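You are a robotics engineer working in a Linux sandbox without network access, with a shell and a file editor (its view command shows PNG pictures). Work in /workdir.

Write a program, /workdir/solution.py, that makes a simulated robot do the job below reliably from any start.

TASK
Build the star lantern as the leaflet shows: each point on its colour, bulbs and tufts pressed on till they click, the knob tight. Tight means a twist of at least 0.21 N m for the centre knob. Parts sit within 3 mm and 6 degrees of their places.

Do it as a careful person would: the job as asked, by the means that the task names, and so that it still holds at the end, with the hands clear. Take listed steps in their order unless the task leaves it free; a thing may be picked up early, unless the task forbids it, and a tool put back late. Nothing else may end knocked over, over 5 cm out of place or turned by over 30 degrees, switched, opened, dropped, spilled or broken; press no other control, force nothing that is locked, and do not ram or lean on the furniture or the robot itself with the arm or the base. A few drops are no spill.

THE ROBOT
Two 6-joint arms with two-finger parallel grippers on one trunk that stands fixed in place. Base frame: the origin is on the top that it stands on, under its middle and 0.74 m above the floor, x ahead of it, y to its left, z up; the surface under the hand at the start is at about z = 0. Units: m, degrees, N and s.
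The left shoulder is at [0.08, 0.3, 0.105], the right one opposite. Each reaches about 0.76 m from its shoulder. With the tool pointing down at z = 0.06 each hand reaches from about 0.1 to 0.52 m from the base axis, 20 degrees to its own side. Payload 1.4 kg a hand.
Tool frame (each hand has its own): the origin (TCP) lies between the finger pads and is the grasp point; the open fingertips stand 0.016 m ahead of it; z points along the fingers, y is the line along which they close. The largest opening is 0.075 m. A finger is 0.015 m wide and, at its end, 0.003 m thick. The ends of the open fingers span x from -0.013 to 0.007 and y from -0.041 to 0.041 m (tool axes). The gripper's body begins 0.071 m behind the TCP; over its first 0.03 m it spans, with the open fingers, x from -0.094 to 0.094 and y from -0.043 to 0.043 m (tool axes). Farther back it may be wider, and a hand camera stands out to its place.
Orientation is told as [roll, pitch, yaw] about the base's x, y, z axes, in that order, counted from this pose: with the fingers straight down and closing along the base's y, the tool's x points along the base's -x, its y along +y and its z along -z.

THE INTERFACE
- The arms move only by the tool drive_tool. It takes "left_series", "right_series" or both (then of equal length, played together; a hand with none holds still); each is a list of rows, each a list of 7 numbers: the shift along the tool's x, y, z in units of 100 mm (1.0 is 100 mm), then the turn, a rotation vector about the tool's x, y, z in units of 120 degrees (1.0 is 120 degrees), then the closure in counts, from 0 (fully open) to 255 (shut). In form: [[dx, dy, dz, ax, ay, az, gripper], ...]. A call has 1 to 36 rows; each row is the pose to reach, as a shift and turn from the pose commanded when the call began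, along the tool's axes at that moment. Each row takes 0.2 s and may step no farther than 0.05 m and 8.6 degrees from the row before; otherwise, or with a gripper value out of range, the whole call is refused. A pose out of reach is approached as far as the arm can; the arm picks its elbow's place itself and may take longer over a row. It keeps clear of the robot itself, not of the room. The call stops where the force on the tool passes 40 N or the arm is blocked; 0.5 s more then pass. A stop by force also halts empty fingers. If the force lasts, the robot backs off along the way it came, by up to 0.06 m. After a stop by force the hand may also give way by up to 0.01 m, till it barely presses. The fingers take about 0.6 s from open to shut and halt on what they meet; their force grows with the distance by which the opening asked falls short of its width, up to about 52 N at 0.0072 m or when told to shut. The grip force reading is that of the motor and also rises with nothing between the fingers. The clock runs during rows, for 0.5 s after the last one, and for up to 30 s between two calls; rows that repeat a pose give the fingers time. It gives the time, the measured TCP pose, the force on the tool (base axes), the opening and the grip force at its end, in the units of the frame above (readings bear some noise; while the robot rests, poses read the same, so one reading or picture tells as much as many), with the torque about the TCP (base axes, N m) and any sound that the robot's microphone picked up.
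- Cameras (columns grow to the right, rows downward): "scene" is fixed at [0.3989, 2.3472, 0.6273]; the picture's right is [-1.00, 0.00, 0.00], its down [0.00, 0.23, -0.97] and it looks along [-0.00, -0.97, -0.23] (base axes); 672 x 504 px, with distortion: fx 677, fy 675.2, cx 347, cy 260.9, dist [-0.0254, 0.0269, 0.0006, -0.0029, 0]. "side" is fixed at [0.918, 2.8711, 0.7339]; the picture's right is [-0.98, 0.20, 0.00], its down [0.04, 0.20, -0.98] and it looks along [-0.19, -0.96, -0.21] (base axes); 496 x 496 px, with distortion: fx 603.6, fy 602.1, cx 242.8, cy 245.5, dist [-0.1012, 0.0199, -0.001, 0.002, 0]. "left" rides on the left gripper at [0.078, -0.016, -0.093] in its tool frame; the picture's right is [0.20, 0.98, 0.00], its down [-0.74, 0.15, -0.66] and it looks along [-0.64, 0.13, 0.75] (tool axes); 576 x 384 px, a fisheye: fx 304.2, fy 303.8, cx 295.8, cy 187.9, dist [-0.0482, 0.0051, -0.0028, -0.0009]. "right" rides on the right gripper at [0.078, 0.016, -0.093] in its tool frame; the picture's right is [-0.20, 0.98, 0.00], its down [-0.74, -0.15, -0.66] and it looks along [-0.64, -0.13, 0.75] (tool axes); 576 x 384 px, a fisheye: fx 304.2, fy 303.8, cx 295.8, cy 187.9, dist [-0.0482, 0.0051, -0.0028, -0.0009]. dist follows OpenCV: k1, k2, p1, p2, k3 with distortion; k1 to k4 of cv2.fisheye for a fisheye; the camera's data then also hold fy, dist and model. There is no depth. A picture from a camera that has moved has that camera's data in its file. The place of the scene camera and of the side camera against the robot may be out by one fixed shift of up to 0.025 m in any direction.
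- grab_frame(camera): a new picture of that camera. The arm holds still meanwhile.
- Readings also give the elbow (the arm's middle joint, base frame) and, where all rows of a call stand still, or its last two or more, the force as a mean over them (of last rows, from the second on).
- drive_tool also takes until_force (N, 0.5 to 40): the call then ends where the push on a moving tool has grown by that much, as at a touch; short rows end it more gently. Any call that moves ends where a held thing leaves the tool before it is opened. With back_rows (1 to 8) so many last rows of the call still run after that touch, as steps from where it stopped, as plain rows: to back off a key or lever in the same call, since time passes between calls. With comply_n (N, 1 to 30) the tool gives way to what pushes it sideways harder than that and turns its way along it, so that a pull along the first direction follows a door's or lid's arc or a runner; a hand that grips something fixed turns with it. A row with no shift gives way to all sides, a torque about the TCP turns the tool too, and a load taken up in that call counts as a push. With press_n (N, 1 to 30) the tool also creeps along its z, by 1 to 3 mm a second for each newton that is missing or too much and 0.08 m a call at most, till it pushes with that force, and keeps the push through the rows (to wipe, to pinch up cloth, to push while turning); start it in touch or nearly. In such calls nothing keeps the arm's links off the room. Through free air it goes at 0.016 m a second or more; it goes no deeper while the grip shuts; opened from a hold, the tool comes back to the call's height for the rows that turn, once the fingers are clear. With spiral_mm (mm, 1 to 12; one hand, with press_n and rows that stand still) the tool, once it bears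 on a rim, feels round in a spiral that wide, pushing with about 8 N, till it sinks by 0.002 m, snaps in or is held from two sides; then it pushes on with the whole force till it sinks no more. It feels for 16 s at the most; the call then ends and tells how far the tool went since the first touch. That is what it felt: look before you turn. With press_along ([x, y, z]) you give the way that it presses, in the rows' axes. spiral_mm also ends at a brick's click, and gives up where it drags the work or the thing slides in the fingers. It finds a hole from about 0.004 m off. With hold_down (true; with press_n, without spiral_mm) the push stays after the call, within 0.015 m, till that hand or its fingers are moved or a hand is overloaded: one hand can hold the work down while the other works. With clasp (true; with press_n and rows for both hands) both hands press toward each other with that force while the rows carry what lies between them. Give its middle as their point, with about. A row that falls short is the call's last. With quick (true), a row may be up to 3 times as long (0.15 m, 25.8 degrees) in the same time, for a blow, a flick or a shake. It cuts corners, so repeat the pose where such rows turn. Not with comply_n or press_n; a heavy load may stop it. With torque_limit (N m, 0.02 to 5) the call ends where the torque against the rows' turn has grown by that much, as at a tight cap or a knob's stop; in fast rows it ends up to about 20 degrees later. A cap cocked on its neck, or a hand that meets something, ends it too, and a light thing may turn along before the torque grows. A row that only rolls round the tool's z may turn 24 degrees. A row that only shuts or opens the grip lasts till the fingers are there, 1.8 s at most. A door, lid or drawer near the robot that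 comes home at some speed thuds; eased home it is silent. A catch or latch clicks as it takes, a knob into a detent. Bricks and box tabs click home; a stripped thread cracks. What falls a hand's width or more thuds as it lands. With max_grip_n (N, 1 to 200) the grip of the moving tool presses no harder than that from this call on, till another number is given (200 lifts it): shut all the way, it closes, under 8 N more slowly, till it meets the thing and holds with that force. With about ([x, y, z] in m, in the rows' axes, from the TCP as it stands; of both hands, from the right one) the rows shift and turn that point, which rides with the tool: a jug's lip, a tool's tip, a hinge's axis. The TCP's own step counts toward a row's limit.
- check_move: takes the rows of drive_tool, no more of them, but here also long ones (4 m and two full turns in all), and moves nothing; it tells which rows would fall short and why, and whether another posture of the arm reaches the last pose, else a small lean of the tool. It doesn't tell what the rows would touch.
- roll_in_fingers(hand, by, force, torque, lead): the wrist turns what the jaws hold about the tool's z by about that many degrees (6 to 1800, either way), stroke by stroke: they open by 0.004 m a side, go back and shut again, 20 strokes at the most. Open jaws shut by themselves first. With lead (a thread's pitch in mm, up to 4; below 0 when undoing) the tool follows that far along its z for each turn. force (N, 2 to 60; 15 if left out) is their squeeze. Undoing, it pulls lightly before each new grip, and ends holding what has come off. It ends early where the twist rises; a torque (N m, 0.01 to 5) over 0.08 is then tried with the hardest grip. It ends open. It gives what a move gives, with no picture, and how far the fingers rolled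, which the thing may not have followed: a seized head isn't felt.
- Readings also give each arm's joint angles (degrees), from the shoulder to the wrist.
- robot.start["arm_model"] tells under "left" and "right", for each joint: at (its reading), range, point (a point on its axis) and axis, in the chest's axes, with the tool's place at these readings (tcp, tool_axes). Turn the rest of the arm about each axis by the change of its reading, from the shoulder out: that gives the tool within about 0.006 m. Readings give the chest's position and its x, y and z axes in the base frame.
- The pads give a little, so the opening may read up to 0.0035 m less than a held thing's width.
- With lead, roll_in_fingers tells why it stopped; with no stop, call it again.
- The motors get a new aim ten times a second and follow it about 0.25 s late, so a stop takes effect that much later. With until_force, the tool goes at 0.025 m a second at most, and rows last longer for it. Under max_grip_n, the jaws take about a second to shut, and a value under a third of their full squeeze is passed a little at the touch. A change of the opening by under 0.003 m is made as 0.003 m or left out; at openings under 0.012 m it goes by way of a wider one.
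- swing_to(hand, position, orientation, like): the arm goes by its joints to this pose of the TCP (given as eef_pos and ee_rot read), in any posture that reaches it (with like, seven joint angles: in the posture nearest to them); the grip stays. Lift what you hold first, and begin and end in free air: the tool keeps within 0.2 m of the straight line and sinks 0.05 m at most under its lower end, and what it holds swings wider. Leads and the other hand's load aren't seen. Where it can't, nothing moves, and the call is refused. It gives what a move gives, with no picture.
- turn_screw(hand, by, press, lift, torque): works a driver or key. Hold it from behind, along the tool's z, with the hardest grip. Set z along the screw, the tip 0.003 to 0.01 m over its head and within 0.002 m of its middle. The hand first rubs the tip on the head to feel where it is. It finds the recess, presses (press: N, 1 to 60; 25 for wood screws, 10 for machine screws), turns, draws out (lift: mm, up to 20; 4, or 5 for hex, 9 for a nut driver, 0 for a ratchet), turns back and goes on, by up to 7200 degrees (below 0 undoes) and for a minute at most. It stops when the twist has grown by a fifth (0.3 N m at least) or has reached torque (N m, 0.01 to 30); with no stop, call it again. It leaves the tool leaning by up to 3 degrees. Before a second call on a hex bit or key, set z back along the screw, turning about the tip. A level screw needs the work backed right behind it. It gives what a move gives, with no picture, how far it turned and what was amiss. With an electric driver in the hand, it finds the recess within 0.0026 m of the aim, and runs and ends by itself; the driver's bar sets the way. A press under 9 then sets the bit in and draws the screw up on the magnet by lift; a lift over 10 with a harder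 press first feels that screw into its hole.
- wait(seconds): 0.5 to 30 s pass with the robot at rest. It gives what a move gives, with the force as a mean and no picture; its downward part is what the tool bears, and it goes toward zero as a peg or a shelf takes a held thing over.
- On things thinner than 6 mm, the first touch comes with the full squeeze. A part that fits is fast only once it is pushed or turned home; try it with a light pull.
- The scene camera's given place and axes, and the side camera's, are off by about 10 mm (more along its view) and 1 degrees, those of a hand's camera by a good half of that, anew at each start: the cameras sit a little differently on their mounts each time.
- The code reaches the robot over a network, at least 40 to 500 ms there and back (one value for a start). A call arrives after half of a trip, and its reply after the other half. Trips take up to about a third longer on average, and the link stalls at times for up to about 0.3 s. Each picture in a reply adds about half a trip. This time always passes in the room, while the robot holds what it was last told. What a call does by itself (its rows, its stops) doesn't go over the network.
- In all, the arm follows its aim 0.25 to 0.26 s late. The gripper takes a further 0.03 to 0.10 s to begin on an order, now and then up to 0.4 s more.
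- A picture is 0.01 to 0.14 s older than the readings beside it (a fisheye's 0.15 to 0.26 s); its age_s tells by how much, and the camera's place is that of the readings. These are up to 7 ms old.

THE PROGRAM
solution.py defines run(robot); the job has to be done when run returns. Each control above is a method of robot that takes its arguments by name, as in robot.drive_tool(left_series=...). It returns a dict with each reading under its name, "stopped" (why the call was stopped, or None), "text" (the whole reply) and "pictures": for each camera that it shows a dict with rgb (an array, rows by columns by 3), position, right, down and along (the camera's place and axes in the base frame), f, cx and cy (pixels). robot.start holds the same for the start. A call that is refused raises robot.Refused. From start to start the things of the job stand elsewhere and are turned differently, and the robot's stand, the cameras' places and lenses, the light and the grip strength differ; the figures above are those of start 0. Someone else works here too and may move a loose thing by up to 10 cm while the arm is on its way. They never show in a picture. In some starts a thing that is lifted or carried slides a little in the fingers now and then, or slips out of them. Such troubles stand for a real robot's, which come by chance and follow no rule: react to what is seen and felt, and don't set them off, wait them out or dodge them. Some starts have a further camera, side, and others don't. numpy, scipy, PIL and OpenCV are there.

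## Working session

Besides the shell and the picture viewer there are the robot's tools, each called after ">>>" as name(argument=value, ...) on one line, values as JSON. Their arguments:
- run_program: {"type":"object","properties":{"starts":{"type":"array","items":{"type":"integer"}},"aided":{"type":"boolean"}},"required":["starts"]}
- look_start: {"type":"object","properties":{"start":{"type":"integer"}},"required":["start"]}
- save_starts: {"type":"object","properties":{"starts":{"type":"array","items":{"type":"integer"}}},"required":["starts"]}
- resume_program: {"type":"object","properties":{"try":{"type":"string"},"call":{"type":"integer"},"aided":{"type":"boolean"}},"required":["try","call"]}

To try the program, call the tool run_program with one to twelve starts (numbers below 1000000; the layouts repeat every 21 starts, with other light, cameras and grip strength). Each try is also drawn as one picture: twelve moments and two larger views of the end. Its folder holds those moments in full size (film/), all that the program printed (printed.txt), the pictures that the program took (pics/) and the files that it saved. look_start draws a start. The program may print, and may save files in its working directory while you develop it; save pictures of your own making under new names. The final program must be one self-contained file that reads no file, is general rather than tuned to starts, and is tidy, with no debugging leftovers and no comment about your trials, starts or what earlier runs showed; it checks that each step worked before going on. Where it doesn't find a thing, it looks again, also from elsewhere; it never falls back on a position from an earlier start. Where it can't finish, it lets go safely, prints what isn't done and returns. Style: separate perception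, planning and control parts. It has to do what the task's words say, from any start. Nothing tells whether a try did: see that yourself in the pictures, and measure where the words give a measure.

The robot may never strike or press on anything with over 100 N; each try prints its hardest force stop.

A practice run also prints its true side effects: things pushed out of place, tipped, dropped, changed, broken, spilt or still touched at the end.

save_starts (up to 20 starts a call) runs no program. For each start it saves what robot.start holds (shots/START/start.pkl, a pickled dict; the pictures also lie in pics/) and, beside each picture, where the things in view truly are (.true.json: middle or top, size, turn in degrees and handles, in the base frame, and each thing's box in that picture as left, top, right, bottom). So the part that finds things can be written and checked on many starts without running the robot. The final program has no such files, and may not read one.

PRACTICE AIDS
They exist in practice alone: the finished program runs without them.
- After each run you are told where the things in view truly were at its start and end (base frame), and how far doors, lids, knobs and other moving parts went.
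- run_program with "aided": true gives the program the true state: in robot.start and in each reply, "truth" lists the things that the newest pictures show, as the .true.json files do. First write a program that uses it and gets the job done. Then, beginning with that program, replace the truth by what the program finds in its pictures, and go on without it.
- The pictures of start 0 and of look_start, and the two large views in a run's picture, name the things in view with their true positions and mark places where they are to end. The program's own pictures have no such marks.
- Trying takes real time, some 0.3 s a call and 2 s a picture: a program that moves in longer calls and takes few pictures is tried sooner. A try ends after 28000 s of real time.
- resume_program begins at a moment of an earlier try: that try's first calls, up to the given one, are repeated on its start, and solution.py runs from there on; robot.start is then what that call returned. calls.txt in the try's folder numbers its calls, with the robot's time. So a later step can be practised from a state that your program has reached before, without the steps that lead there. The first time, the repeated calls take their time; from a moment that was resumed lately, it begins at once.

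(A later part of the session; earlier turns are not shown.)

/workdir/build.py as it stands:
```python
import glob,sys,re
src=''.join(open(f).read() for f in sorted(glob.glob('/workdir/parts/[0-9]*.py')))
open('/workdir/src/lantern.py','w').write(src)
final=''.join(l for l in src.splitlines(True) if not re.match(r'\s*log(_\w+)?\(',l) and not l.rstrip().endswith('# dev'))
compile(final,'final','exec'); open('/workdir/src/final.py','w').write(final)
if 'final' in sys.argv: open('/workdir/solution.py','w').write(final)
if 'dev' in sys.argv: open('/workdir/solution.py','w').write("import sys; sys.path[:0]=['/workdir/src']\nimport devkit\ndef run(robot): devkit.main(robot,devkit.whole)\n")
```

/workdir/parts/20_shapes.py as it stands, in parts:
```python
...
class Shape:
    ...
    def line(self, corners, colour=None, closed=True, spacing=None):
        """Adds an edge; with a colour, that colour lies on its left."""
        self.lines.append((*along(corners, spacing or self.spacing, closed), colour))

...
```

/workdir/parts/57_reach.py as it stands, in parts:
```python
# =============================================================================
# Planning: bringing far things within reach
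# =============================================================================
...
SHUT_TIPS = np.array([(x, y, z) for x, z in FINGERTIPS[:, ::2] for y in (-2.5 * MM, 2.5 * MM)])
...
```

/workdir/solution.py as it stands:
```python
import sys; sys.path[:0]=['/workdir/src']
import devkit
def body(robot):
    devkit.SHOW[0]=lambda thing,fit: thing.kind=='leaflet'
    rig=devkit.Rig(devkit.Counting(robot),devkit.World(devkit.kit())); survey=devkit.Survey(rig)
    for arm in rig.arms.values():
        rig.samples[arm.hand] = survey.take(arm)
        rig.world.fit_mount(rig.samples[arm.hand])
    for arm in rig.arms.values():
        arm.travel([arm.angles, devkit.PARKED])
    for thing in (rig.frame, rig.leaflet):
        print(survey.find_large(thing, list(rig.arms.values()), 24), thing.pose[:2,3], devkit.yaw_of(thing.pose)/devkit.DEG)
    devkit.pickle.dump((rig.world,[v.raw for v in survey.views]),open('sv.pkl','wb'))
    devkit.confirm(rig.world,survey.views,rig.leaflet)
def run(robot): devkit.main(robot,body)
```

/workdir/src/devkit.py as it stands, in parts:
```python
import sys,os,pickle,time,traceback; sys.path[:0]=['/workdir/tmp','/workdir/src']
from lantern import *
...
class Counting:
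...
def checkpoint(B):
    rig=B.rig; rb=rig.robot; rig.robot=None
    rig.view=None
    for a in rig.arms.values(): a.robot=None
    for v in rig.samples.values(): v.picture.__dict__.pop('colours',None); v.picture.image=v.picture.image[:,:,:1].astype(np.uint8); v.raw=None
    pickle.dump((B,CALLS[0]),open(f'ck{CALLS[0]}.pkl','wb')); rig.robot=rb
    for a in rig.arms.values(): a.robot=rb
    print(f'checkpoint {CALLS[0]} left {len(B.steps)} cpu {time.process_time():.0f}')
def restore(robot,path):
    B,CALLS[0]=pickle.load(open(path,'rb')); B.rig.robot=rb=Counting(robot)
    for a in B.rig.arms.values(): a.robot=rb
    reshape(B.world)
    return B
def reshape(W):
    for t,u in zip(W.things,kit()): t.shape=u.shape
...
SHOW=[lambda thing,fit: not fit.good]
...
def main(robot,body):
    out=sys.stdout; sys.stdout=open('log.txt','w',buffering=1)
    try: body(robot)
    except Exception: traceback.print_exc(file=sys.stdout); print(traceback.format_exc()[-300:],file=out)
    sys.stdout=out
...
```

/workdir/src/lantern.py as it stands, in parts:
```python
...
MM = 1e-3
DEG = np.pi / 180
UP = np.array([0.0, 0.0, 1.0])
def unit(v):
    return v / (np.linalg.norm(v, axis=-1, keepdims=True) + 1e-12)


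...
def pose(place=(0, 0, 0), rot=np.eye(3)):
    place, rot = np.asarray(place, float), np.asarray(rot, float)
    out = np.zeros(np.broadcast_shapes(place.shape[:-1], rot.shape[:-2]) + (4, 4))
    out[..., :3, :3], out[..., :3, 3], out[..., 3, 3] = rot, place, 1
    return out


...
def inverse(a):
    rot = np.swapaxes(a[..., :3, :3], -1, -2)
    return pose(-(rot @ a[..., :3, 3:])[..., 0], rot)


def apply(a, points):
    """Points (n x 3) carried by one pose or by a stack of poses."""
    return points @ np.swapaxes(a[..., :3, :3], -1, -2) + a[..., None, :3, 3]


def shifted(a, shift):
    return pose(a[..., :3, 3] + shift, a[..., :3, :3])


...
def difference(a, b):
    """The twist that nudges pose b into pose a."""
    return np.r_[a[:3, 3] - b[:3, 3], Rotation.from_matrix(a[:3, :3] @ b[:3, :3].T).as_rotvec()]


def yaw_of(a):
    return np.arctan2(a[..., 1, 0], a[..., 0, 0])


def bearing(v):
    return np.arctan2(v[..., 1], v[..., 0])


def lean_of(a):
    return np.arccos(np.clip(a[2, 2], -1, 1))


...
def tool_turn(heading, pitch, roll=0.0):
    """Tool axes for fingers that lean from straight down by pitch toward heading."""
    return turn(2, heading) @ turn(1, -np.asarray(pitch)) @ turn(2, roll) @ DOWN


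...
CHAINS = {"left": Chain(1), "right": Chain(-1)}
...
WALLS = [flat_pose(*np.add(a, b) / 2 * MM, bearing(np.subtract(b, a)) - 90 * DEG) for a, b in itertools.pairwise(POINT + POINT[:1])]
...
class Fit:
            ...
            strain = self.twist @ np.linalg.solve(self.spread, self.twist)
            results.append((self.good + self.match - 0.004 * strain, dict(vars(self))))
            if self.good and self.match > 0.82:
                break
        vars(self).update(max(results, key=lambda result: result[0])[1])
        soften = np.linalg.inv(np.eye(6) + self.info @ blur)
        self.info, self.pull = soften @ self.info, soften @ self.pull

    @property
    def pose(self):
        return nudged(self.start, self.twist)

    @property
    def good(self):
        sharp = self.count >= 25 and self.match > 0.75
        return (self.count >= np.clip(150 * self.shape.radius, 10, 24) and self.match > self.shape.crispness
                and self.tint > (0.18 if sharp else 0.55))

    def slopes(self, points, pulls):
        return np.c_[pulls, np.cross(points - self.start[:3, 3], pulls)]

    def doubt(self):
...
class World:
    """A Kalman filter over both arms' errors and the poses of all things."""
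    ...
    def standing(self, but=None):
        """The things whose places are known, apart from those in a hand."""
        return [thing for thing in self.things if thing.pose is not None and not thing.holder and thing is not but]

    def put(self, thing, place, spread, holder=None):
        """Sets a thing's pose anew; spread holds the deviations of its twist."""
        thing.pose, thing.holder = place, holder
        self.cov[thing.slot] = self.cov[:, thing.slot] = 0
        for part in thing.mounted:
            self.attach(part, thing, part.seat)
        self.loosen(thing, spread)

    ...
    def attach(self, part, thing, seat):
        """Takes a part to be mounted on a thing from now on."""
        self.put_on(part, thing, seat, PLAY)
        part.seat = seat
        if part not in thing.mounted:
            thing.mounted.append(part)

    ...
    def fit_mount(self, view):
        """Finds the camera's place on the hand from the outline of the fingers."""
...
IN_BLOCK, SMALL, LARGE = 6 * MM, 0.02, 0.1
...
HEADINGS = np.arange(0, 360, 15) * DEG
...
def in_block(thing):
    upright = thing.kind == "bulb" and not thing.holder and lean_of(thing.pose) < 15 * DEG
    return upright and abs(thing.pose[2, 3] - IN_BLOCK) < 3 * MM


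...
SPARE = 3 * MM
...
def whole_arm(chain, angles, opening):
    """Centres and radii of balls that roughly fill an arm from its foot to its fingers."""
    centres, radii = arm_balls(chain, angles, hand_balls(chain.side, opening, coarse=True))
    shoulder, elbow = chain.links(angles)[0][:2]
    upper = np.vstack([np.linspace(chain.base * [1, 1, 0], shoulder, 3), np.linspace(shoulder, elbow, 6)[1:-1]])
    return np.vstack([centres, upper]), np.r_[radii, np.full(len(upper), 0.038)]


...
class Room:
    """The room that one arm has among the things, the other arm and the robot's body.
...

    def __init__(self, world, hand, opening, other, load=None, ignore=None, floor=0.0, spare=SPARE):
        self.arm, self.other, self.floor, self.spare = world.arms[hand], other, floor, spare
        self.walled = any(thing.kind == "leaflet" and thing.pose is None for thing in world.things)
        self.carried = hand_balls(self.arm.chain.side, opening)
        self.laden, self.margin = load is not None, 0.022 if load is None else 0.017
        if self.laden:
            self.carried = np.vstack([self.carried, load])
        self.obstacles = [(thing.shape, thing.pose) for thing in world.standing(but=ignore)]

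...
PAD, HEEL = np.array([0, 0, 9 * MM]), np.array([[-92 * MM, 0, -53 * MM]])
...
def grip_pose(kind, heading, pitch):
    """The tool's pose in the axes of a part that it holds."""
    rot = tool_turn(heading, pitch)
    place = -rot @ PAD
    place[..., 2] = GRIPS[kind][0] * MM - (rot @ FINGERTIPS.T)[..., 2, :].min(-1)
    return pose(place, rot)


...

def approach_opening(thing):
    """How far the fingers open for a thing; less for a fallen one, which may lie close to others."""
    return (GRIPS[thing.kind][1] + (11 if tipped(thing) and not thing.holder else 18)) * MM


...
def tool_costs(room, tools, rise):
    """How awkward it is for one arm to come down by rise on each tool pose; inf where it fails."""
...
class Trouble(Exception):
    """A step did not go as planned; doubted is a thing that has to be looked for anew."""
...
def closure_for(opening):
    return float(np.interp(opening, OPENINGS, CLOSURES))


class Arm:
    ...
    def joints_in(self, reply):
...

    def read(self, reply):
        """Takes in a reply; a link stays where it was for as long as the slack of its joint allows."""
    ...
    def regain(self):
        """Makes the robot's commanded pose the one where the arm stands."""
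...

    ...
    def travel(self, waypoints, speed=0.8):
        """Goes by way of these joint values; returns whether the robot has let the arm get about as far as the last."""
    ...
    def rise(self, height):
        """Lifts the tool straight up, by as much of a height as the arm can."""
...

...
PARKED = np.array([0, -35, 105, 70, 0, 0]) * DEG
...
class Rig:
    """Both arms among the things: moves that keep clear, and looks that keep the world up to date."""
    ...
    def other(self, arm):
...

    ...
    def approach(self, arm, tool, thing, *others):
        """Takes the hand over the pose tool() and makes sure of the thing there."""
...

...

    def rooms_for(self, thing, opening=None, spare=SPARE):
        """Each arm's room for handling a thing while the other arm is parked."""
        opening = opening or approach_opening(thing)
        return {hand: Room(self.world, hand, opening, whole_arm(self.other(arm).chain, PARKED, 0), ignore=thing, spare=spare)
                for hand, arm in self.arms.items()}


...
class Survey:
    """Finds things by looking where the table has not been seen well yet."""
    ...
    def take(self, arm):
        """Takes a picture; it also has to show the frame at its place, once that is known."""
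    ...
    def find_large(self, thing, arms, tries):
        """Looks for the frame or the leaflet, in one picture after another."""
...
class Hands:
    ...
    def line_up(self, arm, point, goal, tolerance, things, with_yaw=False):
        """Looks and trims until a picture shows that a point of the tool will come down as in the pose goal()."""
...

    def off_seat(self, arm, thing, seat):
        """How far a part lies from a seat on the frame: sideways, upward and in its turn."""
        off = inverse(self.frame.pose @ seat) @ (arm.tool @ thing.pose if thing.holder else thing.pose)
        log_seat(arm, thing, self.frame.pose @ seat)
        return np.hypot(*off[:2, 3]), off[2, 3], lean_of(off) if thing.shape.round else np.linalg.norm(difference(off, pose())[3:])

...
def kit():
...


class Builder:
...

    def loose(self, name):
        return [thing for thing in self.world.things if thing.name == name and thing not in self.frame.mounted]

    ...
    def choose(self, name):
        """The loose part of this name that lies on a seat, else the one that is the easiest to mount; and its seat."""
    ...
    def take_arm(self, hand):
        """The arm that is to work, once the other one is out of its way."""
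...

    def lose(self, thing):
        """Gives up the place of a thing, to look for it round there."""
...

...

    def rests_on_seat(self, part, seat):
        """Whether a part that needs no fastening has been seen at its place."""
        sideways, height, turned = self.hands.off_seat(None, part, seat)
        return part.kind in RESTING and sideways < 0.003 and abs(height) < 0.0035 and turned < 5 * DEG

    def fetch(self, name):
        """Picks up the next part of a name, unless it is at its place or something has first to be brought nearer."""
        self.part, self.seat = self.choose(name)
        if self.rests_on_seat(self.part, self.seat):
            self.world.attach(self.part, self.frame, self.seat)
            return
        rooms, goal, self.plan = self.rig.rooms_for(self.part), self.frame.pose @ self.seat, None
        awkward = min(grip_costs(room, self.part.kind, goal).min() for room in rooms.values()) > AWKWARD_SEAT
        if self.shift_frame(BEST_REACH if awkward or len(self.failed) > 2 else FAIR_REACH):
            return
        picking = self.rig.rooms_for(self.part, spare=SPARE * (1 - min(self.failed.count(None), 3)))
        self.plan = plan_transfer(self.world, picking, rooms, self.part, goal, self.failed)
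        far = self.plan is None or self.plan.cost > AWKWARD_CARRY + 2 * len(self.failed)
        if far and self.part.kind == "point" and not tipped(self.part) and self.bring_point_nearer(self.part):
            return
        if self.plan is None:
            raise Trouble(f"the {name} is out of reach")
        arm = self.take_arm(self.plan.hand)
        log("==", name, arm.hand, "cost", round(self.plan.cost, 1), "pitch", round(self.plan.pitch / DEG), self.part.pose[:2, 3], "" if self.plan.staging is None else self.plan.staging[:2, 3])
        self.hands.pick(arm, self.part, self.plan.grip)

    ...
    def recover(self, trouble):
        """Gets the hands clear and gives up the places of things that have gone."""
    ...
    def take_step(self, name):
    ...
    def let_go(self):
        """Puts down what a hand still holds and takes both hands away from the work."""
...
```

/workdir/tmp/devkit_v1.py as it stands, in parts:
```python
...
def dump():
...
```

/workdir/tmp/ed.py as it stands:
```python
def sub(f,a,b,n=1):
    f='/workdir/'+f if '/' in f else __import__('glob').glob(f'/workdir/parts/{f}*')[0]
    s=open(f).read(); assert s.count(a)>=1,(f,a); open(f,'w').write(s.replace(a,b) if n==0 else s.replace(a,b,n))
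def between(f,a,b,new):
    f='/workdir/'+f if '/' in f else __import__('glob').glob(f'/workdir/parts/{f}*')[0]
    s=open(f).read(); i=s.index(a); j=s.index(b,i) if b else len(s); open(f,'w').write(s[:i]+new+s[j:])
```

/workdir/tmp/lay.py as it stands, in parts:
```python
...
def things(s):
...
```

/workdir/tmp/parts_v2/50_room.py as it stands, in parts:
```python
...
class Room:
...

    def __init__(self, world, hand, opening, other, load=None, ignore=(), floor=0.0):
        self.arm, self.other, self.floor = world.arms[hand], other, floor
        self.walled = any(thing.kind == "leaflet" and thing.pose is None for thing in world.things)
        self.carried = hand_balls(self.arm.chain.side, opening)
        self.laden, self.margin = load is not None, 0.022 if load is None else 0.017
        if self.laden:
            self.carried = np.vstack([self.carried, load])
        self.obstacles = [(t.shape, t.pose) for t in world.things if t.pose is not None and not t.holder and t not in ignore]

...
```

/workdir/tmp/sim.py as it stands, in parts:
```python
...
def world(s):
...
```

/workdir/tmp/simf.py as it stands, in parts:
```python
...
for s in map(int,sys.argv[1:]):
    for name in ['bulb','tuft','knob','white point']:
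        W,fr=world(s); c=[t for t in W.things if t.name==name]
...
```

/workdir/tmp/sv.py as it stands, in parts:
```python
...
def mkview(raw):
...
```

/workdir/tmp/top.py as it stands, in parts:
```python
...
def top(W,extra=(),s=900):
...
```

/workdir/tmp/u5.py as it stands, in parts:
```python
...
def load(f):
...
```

```bash
cd /workdir/tmp; python - <<'E'
from ed import *
sub('55','''def approach_opening(thing):''','''def upside_down(thing):
    return thing.kind == "point" and lean_of(thing.pose) > 120 * DEG


def approach_opening(thing):''')
s=open('/workdir/parts/57_reach.py').read()
s+='''

def plan_tipping(rooms, point):
    """How an upside-down point is tipped onto its side by the shut fingers, from within its lowest wall; or None.

    Gives the hand, its pose in the point's axes, and the shifts from there that press the wall down and leave it.
    """
    wall = min((point.pose @ wall for wall in WALLS), key=lambda wall: wall[2, 0])
    outward = unit(wall[:3, 0] * [1, 1, 0])
    shifts = [0.026 * outward - 0.023 * UP, 0.06 * outward - 0.02 * UP]
    swing, pitch, roll = np.reshape(np.meshgrid(np.arange(-30, 31, 15) * DEG, np.arange(10, 56, 5) * DEG, HEADINGS), (3, -1))
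    rots = tool_turn(bearing(-outward) + swing, pitch, roll)
    tools = pose(apply(wall, np.array([[-0.011, 0, 0.011]])) - rots @ SHUT_TIPS.mean(0), rots)
    costs = np.array([np.max([tool_costs(room, shifted(tools, shift), 0.03) for shift in (0 * UP, *shifts)], axis=0) for room in rooms.values()])
    costs += ((pitch - 40 * DEG) / (15 * DEG)) ** 2 + (swing / (25 * DEG)) ** 2
    hand, best = np.unravel_index(costs.argmin(), costs.shape)
    return (list(rooms)[hand], inverse(point.pose) @ tools[best], shifts) if np.isfinite(costs.min()) else None
'''
open('/workdir/parts/57_reach.py','w').write(s)
sub('57','# Planning: bringing far things within reach','# Planning: moving things that cannot be gripped or reached as they lie')
sub('68','''    def off_seat(self''','''    def tip_over(self, arm, point, touch, shifts):
        """Tips an upside-down point onto its side: the shut fingers enter its hollow and press its lowest wall down."""
        def over(height):
            return shifted(point.pose @ touch, -point.pose[:3, 2] * height)

        arm.closure = closure_for(0)
        self.rig.approach(arm, lambda: over(0.04), point)
        arm.line(over(0.025))
        self.line_up(arm, lambda: PAD, lambda: over(0.022), 0.002, [point])
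        for shift in (0, *shifts):
            arm.line(shifted(over(0), shift))
            log("tip", difference(arm.tool, shifted(over(0), shift))[:3] * 1000, arm.reply[arm.hand + "_wrist_force"])
        arm.rise(0.06)

    def off_seat(self''')
sub('70','''    def rests_on_seat(self''','''    def tip_over(self, point):
        self.plan = None
        plan = plan_tipping(self.rig.rooms_for(point, opening=2 * MM, spare=self.spare), point)
        if plan is None:
            raise Trouble(f"the {point.name} lies upside down where no hand can tip it over")
        log("== tip over", plan[0], point.pose[:2, 3], plan[2][1] * 1000)
        self.hands.tip_over(self.take_arm(plan[0]), point, *plan[1:])
        self.lose(point)

    def rests_on_seat(self''')
sub('70','''            self.world.attach(self.part, self.frame, self.seat)
            return
''','''            self.world.attach(self.part, self.frame, self.seat)
            return
        if upside_down(self.part):
            self.tip_over(self.part)
            return
''')
sub('70','spare=SPARE * (1 - min(self.failed.count(None), 3)))','spare=self.spare)')
sub('70','''    def loose(self, name):''','''    @property
    def spare(self):
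        """The gap that the fingers leave round a loose part; it shrinks each time that no way to the part is found."""
        return SPARE * (1 - min(self.failed.count(None), 3))

    def loose(self, name):''')
E
cd ..; python build.py; cd tmp; cat > u6.py <<'E'
from cs import *
from top import top
import time
for f in ('insp_0538','insp_0744'):
    W,raws,i,area,tr=pickle.load(open(f'../runs/046_start142/{f}.pkl','rb')); reshape(W); t=W.things[i]
    devkit._find(W,[mkview(r) for r in raws],[t],area,True)
    for spare in (3,0,-3,-6):
        rooms={h:Room(W,h,2*MM,whole_arm(CHAINS[o],PARKED,0),ignore=t,spare=spare*MM) for h,o in (('left','right'),('right','left'))}
        t0=time.time(); p=plan_tipping(rooms,t)
        print(f,spare,p and (p[0],(t.pose@p[1])[:3].round(2).tolist(),p[2]),time.time()-t0)
    cv2.imwrite(f+'.png',top(W))
cv2.imwrite('a.png',np.hstack([cv2.imread(f+'.png')[300:] for f in ('insp_0538','insp_0744')]))
E
python u6.py; sed -n 470,484p ../runs/046_start142/calls.txt | cut -c1-100
```

```text
insp_0538 3 ('right', [[-0.65, -0.68, -0.34, 0.26], [-0.75, 0.48, 0.46, 0.05], [-0.15, 0.55, -0.82, 0.05]], [array([ 0.02, -0.01, -0.02]), array([ 0.06, -0.02, -0.02])]) 0.8984582424163818
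insp_0538 0 ('right', [[-0.65, -0.68, -0.34, 0.26], [-0.75, 0.48, 0.46, 0.05], [-0.15, 0.55, -0.82, 0.05]], [array([ 0.02, -0.01, -0.02]), array([ 0.06, -0.02, -0.02])]) 0.8467237949371338
insp_0538 -3 ('right', [[-0.65, -0.68, -0.34, 0.26], [-0.75, 0.48, 0.46, 0.05], [-0.15, 0.55, -0.82, 0.05]], [array([ 0.02, -0.01, -0.02]), array([ 0.06, -0.02, -0.02])]) 0.9676320552825928
insp_0538 -6 ('right', [[-0.65, -0.68, -0.34, 0.26], [-0.75, 0.48, 0.46, 0.05], [-0.15, 0.55, -0.82, 0.05]], [array([ 0.02, -0.01, -0.02]), array([ 0.06, -0.02, -0.02])]) 0.8209457397460938
insp_0744 3 ('right', [[-0.65, -0.68, -0.34, 0.26], [-0.74, 0.48, 0.46, 0.05], [-0.15, 0.55, -0.82, 0.05]], [array([ 0.02, -0.01, -0.02]), array([ 0.05, -0.02, -0.02])]) 1.1047446727752686
insp_0744 0 ('right', [[-0.65, -0.68, -0.34, 0.26], [-0.74, 0.48, 0.46, 0.05], [-0.15, 0.55, -0.82, 0.05]], [array([ 0.02, -0.01, -0.02]), array([ 0.05, -0.02, -0.02])]) 1.0883615016937256
insp_0744 -3 ('right', [[-0.65, -0.68, -0.34, 0.26], [-0.74, 0.48, 0.46, 0.05], [-0.15, 0.55, -0.82, 0.05]], [array([ 0.02, -0.01, -0.02]), array([ 0.05, -0.02, -0.02])]) 1.16385817527771
insp_0744 -6 ('right', [[-0.65, -0.68, -0.34, 0.26], [-0.74, 0.48, 0.46, 0.05], [-0.15, 0.55, -0.82, 0.05]], [array([ 0.02, -0.01, -0.02]), array([ 0.05, -0.02, -0.02])]) 0.9430062770843506
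470 835.2 s grab_frame
471 837.2 s drive_tool
472 838.8 s drive_tool
473 840.4 s drive_tool
474 840.5 s grab_frame
475 842.8 s drive_tool
476 845.6 s drive_tool
477 845.7 s grab_frame
478 848.8 s drive_tool
479 849.6 s swing_to
480 850.8 s drive_tool
481 852.3 s drive_tool
482 854.9 s drive_tool
483 855.0 s grab_frame
484 859.8 s drive_tool
```

View /workdir/tmp/a.png

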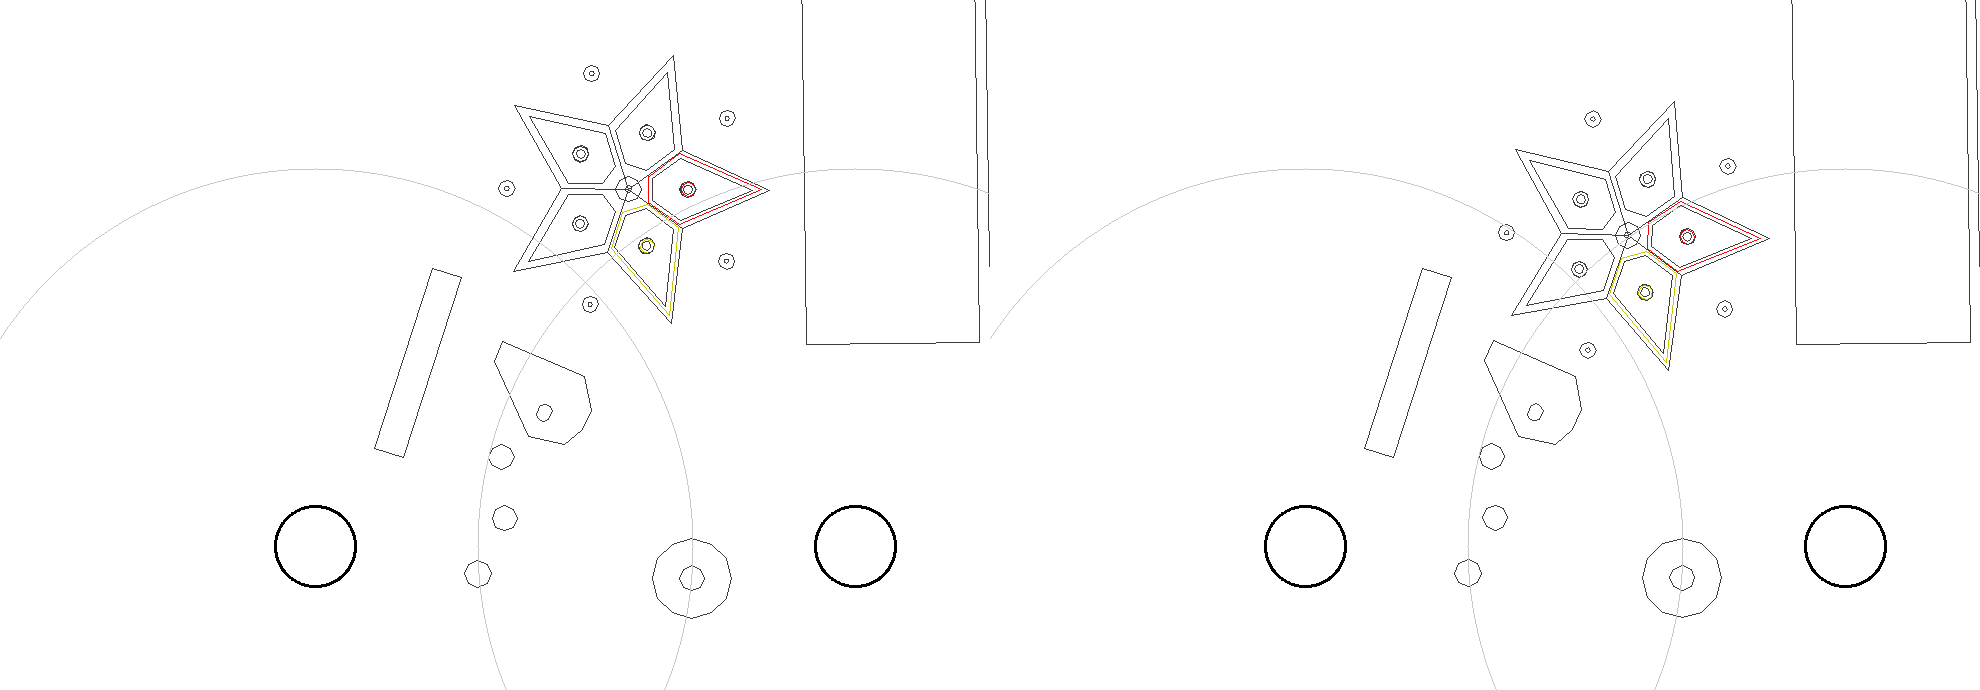

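```bash
cd /workdir; cat > tmp/stub_142.py <<'E'
import sys; sys.path[:0]=['/workdir/src']
import devkit
from devkit import *
def body(robot):
    B=devkit.restore(robot,'/workdir/runs/046_start142/ck365.pkl'); devkit.CALLS[0]=479
    for a in B.rig.arms.values():
        a.command=a.joints_in(robot.start); a.read(robot.start); a.regain()
    B.rig.arms['right'].closure=255
    p=B.loose('white point')[0]; B.world.put(p,inverse(grip_pose('point',0.,0.5)),np.zeros(6),'right'); B.part=p
    B.recover(Trouble('resumed'))
    try:
        B.take_step(B.steps.pop(0)); devkit.checkpoint(B); print('DONE')
    except (Trouble,robot.Refused) as e: print('GIVE UP',e,B.steps)
    B.let_go()
def run(robot): devkit.main(robot,body)
E
cp tmp/stub_142.py solution.py
```

```text
(no output)
```

>>> resume_program(try="046_start142", call=479, aided=true)

```text
start 142: the program ran to its end; ended at 1123 s after 127 calls; force stops 0; side effects: none; picture: runs/048_start142/film.png
truly, at the start (base frame, m): star frame middle [0.482, -0.041, 0.039], turned 179.0 degrees; red star point middle [0.789, -0.043, 0.032], turned 5.0 degrees; yellow star point middle [0.265, -0.116, 0.032], turned -98.0 degrees; green star point middle [0.761, -0.168, 0.032], turned -3.0 degrees; blue star point middle [0.757, 0.083, 0.032], turned -2.0 degrees; white star point middle [0.146, -0.122, 0.032], turned -91.0 degrees; centre rosette middle [0.038, -0.117, 0.009], turned 169.0 degrees; lantern bulb middle [0.357, 0.162, 0.022], turned 163.0 degrees; lantern bulb middle [0.317, 0.175, 0.022], turned 163.0 degrees; lantern bulb middle [0.277, 0.187, 0.022], turned 163.0 degrees; lantern bulb middle [0.236, 0.2, 0.022], turned 163.0 degrees; lantern bulb middle [0.196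, 0.212, 0.022], turned 163.0 degrees; tinsel tuft middle [0.286, 0.031, 0.014], turned 165.0 degrees; tinsel tuft middle [0.23, 0.052, 0.014], turned -167.0 degrees; tinsel tuft middle [0.222, 0.005, 0.014], turned 171.0 degrees; tinsel tuft middle [0.172, 0.094, 0.014], turned -155.0 degrees
truly, at the end (base frame, m): star frame middle [0.471, -0.052, 0.039], turned -180.0 degrees; red star point middle [0.471, -0.13, 0.038], turned -90.0 degrees; yellow star point middle [0.39, -0.072, 0.038], turned -162.0 degrees; green star point middle [0.761, -0.168, 0.032], turned -3.0 degrees; blue star point middle [0.757, 0.083, 0.032], turned -2.0 degrees; white star point middle [0.244, 0.055, 0.026], turned 46.0 degrees; centre rosette middle [0.038, -0.117, 0.009], turned 169.0 degrees; lantern bulb middle [0.509, 0.008, 0.03], turned 156.0 degrees; lantern bulb middle [0.533, -0.065, 0.03], turned 129.0 degrees; lantern bulb middle [0.432, 0.008, 0.03], turned 124.0 degrees; tinsel tuft middle [0.297, 0.045, 0.014], turned -177.0 degrees; tinsel tuft middle [0.181, 0.037, 0.014], turned -118.0 degrees; tinsel tuft middle [0.163, 0.056, 0.014], turned -111.0 degrees; tinsel tuft middle [0.172, 0.094, 0.014], turned -155.0 degrees; tinsel tuft middle [0.103, 0.09, 0.014], turned 144.0 degrees; centre knob middle [0.042, 0.12, 0.011], turned -146.0 degrees
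```

```bash
cd /workdir; cut -c1-200 runs/048_start142/log.txt | grep -v "trim\|good1" | tail -70
```

```text
  !! TROUBLE resumed @481
   fit #489 tuft good0 m0.37 t0.37 n51 [-0.33  3.53 -2.87  1.    0.11 -0.42]
   fit #485 tuft good0 m0.58 t0.47 n52 [ 0.39 -1.95  4.49 -0.09  0.16  0.05]
   fit #489 tuft good0 m0.38 t0.08 n50 [ 3.81 -1.21  5.69  0.13  0.04  0.09]
   fit #489 tuft good0 m0.33 t0.22 n51 [ 5.73 -5.4   0.99 -2.21 -0.59 -0.67]
   fit #485 tuft good0 m0.60 t0.20 n48 [ 1.67  4.57 -6.29  0.4  -0.22  0.04]
   fit #489 tuft good0 m0.10 t0.07 n51 [-6.22 -0.81 -6.79 -1.77  0.48  1.61]
   fit #485 tuft good0 m0.39 t0.06 n41 [ 2.67 -2.04 -6.21 -2.58 -2.16 -1.73]
  !! knocked away ['tuft', 'tuft', 'tuft'] @491
   find white point 4 views [array([233.,  34.,  57., 149.])] True [0.14 0.11 0.04] 8s
   find white point 4 views [array([233.,  36.,  57., 150.])] True [0.19 0.13 0.08] 19s
   find tuft 8 views [array([284.,  43.,  -0.,   0.])] False [0.13 0.12 0.11 0.11 0.04] 19s
   find tuft 4 views [array([284.,  44.,  -0.,   0.])] True [ 0.03  0.02 -0.01] 6s
  seat point [-286.58  103.12   51.43 -155.15  -34.22   34.53]
  !! TROUBLE the white point lies upside down where no hand can tip it over @507
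  seat point [-286.58  103.12   51.43 -155.15  -34.22   34.53]
  !! TROUBLE the white point lies upside down where no hand can tip it over @512
  seat point [-286.58  103.12   51.43 -155.15  -34.22   34.53]
  !! TROUBLE the white point lies upside down where no hand can tip it over @516
  seat point [-286.58  103.12   51.43 -155.15  -34.22   34.53]
  !! TROUBLE the white point lies upside down where no hand can tip it over @520
  seat point [-286.58  103.12   51.43 -155.15  -34.22   34.53]
  !! TROUBLE the white point lies upside down where no hand can tip it over @524
  seat point [-286.58  103.12   51.43 -155.15  -34.22   34.53]
  !! TROUBLE the white point lies upside down where no hand can tip it over @528
  seat point [-286.58  103.12   51.43 -155.15  -34.22   34.53]
  !! TROUBLE the white point lies upside down where no hand can tip it over @532
  seat point [-286.58  103.12   51.43 -155.15  -34.22   34.53]
  !! TROUBLE the white point lies upside down where no hand can tip it over @536
  seat point [-286.58  103.12   51.43 -155.15  -34.22   34.53]
  !! TROUBLE the white point lies upside down where no hand can tip it over @540
  seat point [-286.58  103.12   51.43 -155.15  -34.22   34.53]
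  !! TROUBLE the white point lies upside down where no hand can tip it over @544
  seat point [-286.58  103.12   51.43 -155.15  -34.22   34.53]
  !! TROUBLE the white point lies upside down where no hand can tip it over @548
  seat point [-286.58  103.12   51.43 -155.15  -34.22   34.53]
  !! TROUBLE the white point lies upside down where no hand can tip it over @552
  seat point [-286.58  103.12   51.43 -155.15  -34.22   34.53]
  !! TROUBLE the white point lies upside down where no hand can tip it over @556
  seat point [-286.58  103.12   51.43 -155.15  -34.22   34.53]
  !! TROUBLE the white point lies upside down where no hand can tip it over @560
  seat point [-286.58  103.12   51.43 -155.15  -34.22   34.53]
  !! TROUBLE the white point lies upside down where no hand can tip it over @564
  seat point [-286.58  103.12   51.43 -155.15  -34.22   34.53]
  !! TROUBLE the white point lies upside down where no hand can tip it over @568
  seat point [-286.58  103.12   51.43 -155.15  -34.22   34.53]
  !! TROUBLE the white point lies upside down where no hand can tip it over @572
  seat point [-286.58  103.12   51.43 -155.15  -34.22   34.53]
  !! TROUBLE the white point lies upside down where no hand can tip it over @576
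  seat point [-286.58  103.12   51.43 -155.15  -34.22   34.53]
  !! TROUBLE the white point lies upside down where no hand can tip it over @580
  seat point [-286.58  103.12   51.43 -155.15  -34.22   34.53]
  !! TROUBLE the white point lies upside down where no hand can tip it over @584
  seat point [-286.58  103.12   51.43 -155.15  -34.22   34.53]
  !! TROUBLE the white point lies upside down where no hand can tip it over @588
  seat point [-286.58  103.12   51.43 -155.15  -34.22   34.53]
  !! TROUBLE the white point lies upside down where no hand can tip it over @592
  seat point [-286.58  103.12   51.43 -155.15  -34.22   34.53]
  !! TROUBLE the white point lies upside down where no hand can tip it over @596
  seat point [-286.58  103.12   51.43 -155.15  -34.22   34.53]
  !! TROUBLE the white point lies upside down where no hand can tip it over @600
GIVE UP the white point fails again and again ['blue point', 'green point', 'rosette', 'knob', 'tightening', 'tuft', 'tuft', 'tuft', 'tuft', 'tuft']
```

```bash
cd /workdir/tmp; python - <<'E'
from ed import *
sub('50','load=None, ignore=None,','load=None, ignore=(),')
sub('50','for thing in world.standing(but=ignore)]','for thing in world.standing() if thing not in ignore]')
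between('65','    def rooms_for(',None,'''    def rooms_for(self, thing, opening=None, spare=SPARE, yielding=()):
        """Each arm's room for handling a thing while the other arm is parked; yielding things may be pushed aside."""
        opening, ignore = opening or approach_opening(thing), (thing, *yielding)
        return {hand: Room(self.world, hand, opening, whole_arm(self.other(arm).chain, PARKED, 0), ignore=ignore, spare=spare)
                for hand, arm in self.arms.items()}
''')
sub('70','''        self.plan = None
        plan = plan_tipping(self.rig.rooms_for(point, opening=2 * MM, spare=self.spare), point)
''','''        """Tips an upside-down point onto its side; if there is no other way, small loose parts have to yield."""
        small = [thing for thing in self.world.standing() if thing.shape.radius < SMALL and thing.seat is None and not in_block(thing)]
        plan = plan_tipping(self.rig.rooms_for(point, 2 * MM, self.spare, small * (None in self.failed)), point)
''')
sub('70','''        self.part, self.seat = self.choose(name)
''','''        (self.part, self.seat), self.plan = self.choose(name), None
''')
sub('70','''        rooms, goal, self.plan = self.rig.rooms_for(self.part), self.frame.pose @ self.seat, None
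''','''        rooms, goal = self.rig.rooms_for(self.part), self.frame.pose @ self.seat
''')
E
cd ..; python build.py
```

```text
(no output)
```

>>> resume_program(try="046_start142", call=479, aided=true)

```text
start 142: the program ran to its end; ended at 1193 s after 110 calls; force stops 0; side effects: none; picture: runs/049_start142/film.png
truly, at the start (base frame, m): star frame middle [0.482, -0.041, 0.039], turned 179.0 degrees; red star point middle [0.789, -0.043, 0.032], turned 5.0 degrees; yellow star point middle [0.265, -0.116, 0.032], turned -98.0 degrees; green star point middle [0.761, -0.168, 0.032], turned -3.0 degrees; blue star point middle [0.757, 0.083, 0.032], turned -2.0 degrees; white star point middle [0.146, -0.122, 0.032], turned -91.0 degrees; centre rosette middle [0.038, -0.117, 0.009], turned 169.0 degrees; lantern bulb middle [0.357, 0.162, 0.022], turned 163.0 degrees; lantern bulb middle [0.317, 0.175, 0.022], turned 163.0 degrees; lantern bulb middle [0.277, 0.187, 0.022], turned 163.0 degrees; lantern bulb middle [0.236, 0.2, 0.022], turned 163.0 degrees; lantern bulb middle [0.196, 0.212, 0.022], turned 163.0 degrees; tinsel tuft middle [0.286, 0.031, 0.014], turned 165.0 degrees; tinsel tuft middle [0.23, 0.052, 0.014], turned -167.0 degrees; tinsel tuft middle [0.222, 0.005, 0.014], turned 171.0 degrees; tinsel tuft middle [0.172, 0.094, 0.014], turned -155.0 degrees
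truly, at the end (base frame, m): star frame middle [0.471, -0.052, 0.039], turned -180.0 degrees; red star point middle [0.47, -0.13, 0.038], turned -89.0 degrees; yellow star point middle [0.39, -0.072, 0.038], turned -162.0 degrees; green star point middle [0.761, -0.168, 0.032], turned -3.0 degrees; blue star point middle [0.757, 0.083, 0.032], turned -2.0 degrees; white star point middle [0.552, -0.071, 0.038], turned -17.0 degrees; centre rosette middle [0.038, -0.117, 0.009], turned 169.0 degrees; lantern bulb middle [0.509, 0.008, 0.03], turned 156.0 degrees; lantern bulb middle [0.533, -0.065, 0.03], turned 129.0 degrees; lantern bulb middle [0.432, 0.008, 0.03], turned 124.0 degrees; tinsel tuft middle [0.338, 0.027, 0.014], turned 180.0 degrees; tinsel tuft middle [0.181, 0.037, 0.014], turned -118.0 degrees; tinsel tuft middle [0.163, 0.056, 0.014], turned -111.0 degrees; tinsel tuft middle [0.172, 0.094, 0.014], turned -155.0 degrees; tinsel tuft middle [0.103, 0.09, 0.014], turned 144.0 degrees; centre knob middle [0.042, 0.12, 0.011], turned -146.0 degrees
```

```bash
cd /workdir; cut -c1-200 runs/049_start142/log.txt | grep -v "trim\|good1\|fit #4" | tail -70
```

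```text
  !! TROUBLE resumed @481
  !! knocked away ['tuft', 'tuft', 'tuft'] @491
   find white point 4 views [array([233.,  34.,  57., 147.])] True [0.1  0.07 0.05] 7s
   find white point 4 views [array([232.,  34.,  57., 150.])] True [0.1  0.08 0.02] 18s
   find tuft 8 views [array([284.,  43.,  -0.,   0.])] False [0.13 0.12 0.12 0.12 0.11] 14s
   find tuft 4 views [array([283.,  44.,  -0.,   0.])] True [0.1  0.09 0.05] 4s
  seat point [-287.87  102.2    51.37 -154.96  -33.7    34.37]
  !! TROUBLE the white point lies upside down where no hand can tip it over @507
  seat point [-287.87  102.2    51.37 -154.96  -33.7    34.37]
  == tip over right [0.23 0.03] [ 54.89 -24.23 -20.  ] @512
  miss 1.78 
  tip [-2.18 -0.63 -0.92] [5.4, 2.6, 1.5] 
  tip [-1.2  -1.52  1.12] [-9.5, -5.4, -0.5] 
  tip [-1.3   1.06  3.62] [-10.5, -5.3, -0.8] 
   TRUTH white star point [0.269, 0.045, 0.025] 70.0 tilt 90 [-0.036, 0.086]
   TRUTH tinsel tuft [0.338, 0.027, 0.014] 180.0 tilt 0 [0.0, 0.029]
   fit #529 tuft good0 m0.38 t0.07 n48 [ 6.15 -4.85  1.96 -2.7  -1.23 -1.2 ]
   fit #527 tuft good0 m0.50 t0.07 n48 [ 6.93 -4.72  2.41 -2.39 -3.09 -1.55]
   fit #523 tuft good0 m0.49 t0.07 n51 [  8.34   5.96 -18.69   2.23  -2.01   0.63]
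   fit #525 tuft good0 m0.22 t0.07 n50 [-0.72 -0.04 -1.81  0.13  0.09  0.08]
  !! knocked away ['tuft'] @529
   find white point 4 views [array([278.,  16.,  31.,  90.])] True [0.12 0.07 0.02] 13s
   find white point 4 views [array([279.,  16.,  32.,  90.])] True [0.12 0.08 0.03] 23s
   find tuft 8 views [array([324.,  26.,  -0.,   0.])] True [0.18 0.16 0.16] 23s
   find tuft 4 views [array([325.,  27.,   0.,   0.])] True [0.08 0.08 0.08] 11s
  seat point [-240.65   84.32   25.92  -99.04  -23.96   84.06]
  == white point right cost 7.30 pitch 50 [0.28 0.02]  @547
  miss 4.18 
  miss 0.47 
  grip off [-0.49  0.88  1.97 -1.11 -1.27  0.27] 
  opening 0.0146 41.30 
   TRUTH white star point [0.269, 0.045, 0.085] 69.0 tilt 90 [0.023, 0.146]
  held [-1.87  0.37  3.42  0.42 -1.82  1.43] 
   fit #566 frame good0 m1.00 t0.70 n11 [ 0.46 -0.03 -0.1   0.02  0.16  0.01]
   fit #567 frame good0 m1.00 t0.70 n12 [ 0.43 -0.04  0.01  0.03  0.27 -0.01]
   TRUTH white star point [0.522, -0.168, 0.228] 8.0 tilt 46 [0.166, 0.289]
  miss 3.56 
  miss 1.62 
  seat point [ 3.44 -9.74 11.2   0.19  0.65 -0.32]
  seat point [-1.08 -1.13  9.63 -0.38  0.7  -0.16]
  miss 2.12 
  miss 0.48 
  dipped point [-0.18  0.26  3.83  0.03  0.94  0.04]
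  seat point [-0.15 -0.47  2.07 -0.02  1.05 -0.2 ]
   TRUTH white star point [0.552, -0.071, 0.038] -17.0 tilt 0 [0.006, 0.069]
  seat point [-0.2  -0.49 -0.05  0.21  0.03  0.91]
checkpoint 588 left 10 cpu 150
DONE
```

```bash
cd /workdir; cat > tmp/stub_leaf.py <<'E'
import sys; sys.path[:0]=['/workdir/src']
import devkit
from devkit import *
def body(robot):
    devkit.SHOW[0]=lambda thing,fit: False
    rig=Rig(Counting(robot),World(kit())); survey=Survey(rig)
    for arm in rig.arms.values():
        rig.samples[arm.hand] = survey.take(arm)
        rig.world.fit_mount(rig.samples[arm.hand])
    for arm in rig.arms.values():
        arm.travel([arm.angles, PARKED])
    out=[]
    for thing in (rig.frame, rig.leaflet):
        out+=[survey.find_large(thing, list(rig.arms.values()), 24),len(survey.views)]
    pickle.dump((rig.world,[v.raw for v in survey.views]),open('sv.pkl','wb'))
    rel=inverse(rig.frame.pose)@rig.leaflet.pose
    print('LEAF',out,rel[:2,3],round(yaw_of(rel)/DEG))
def run(robot): devkit.main(robot,body)
E
cp tmp/stub_leaf.py solution.py
```

```text
(no output)
```

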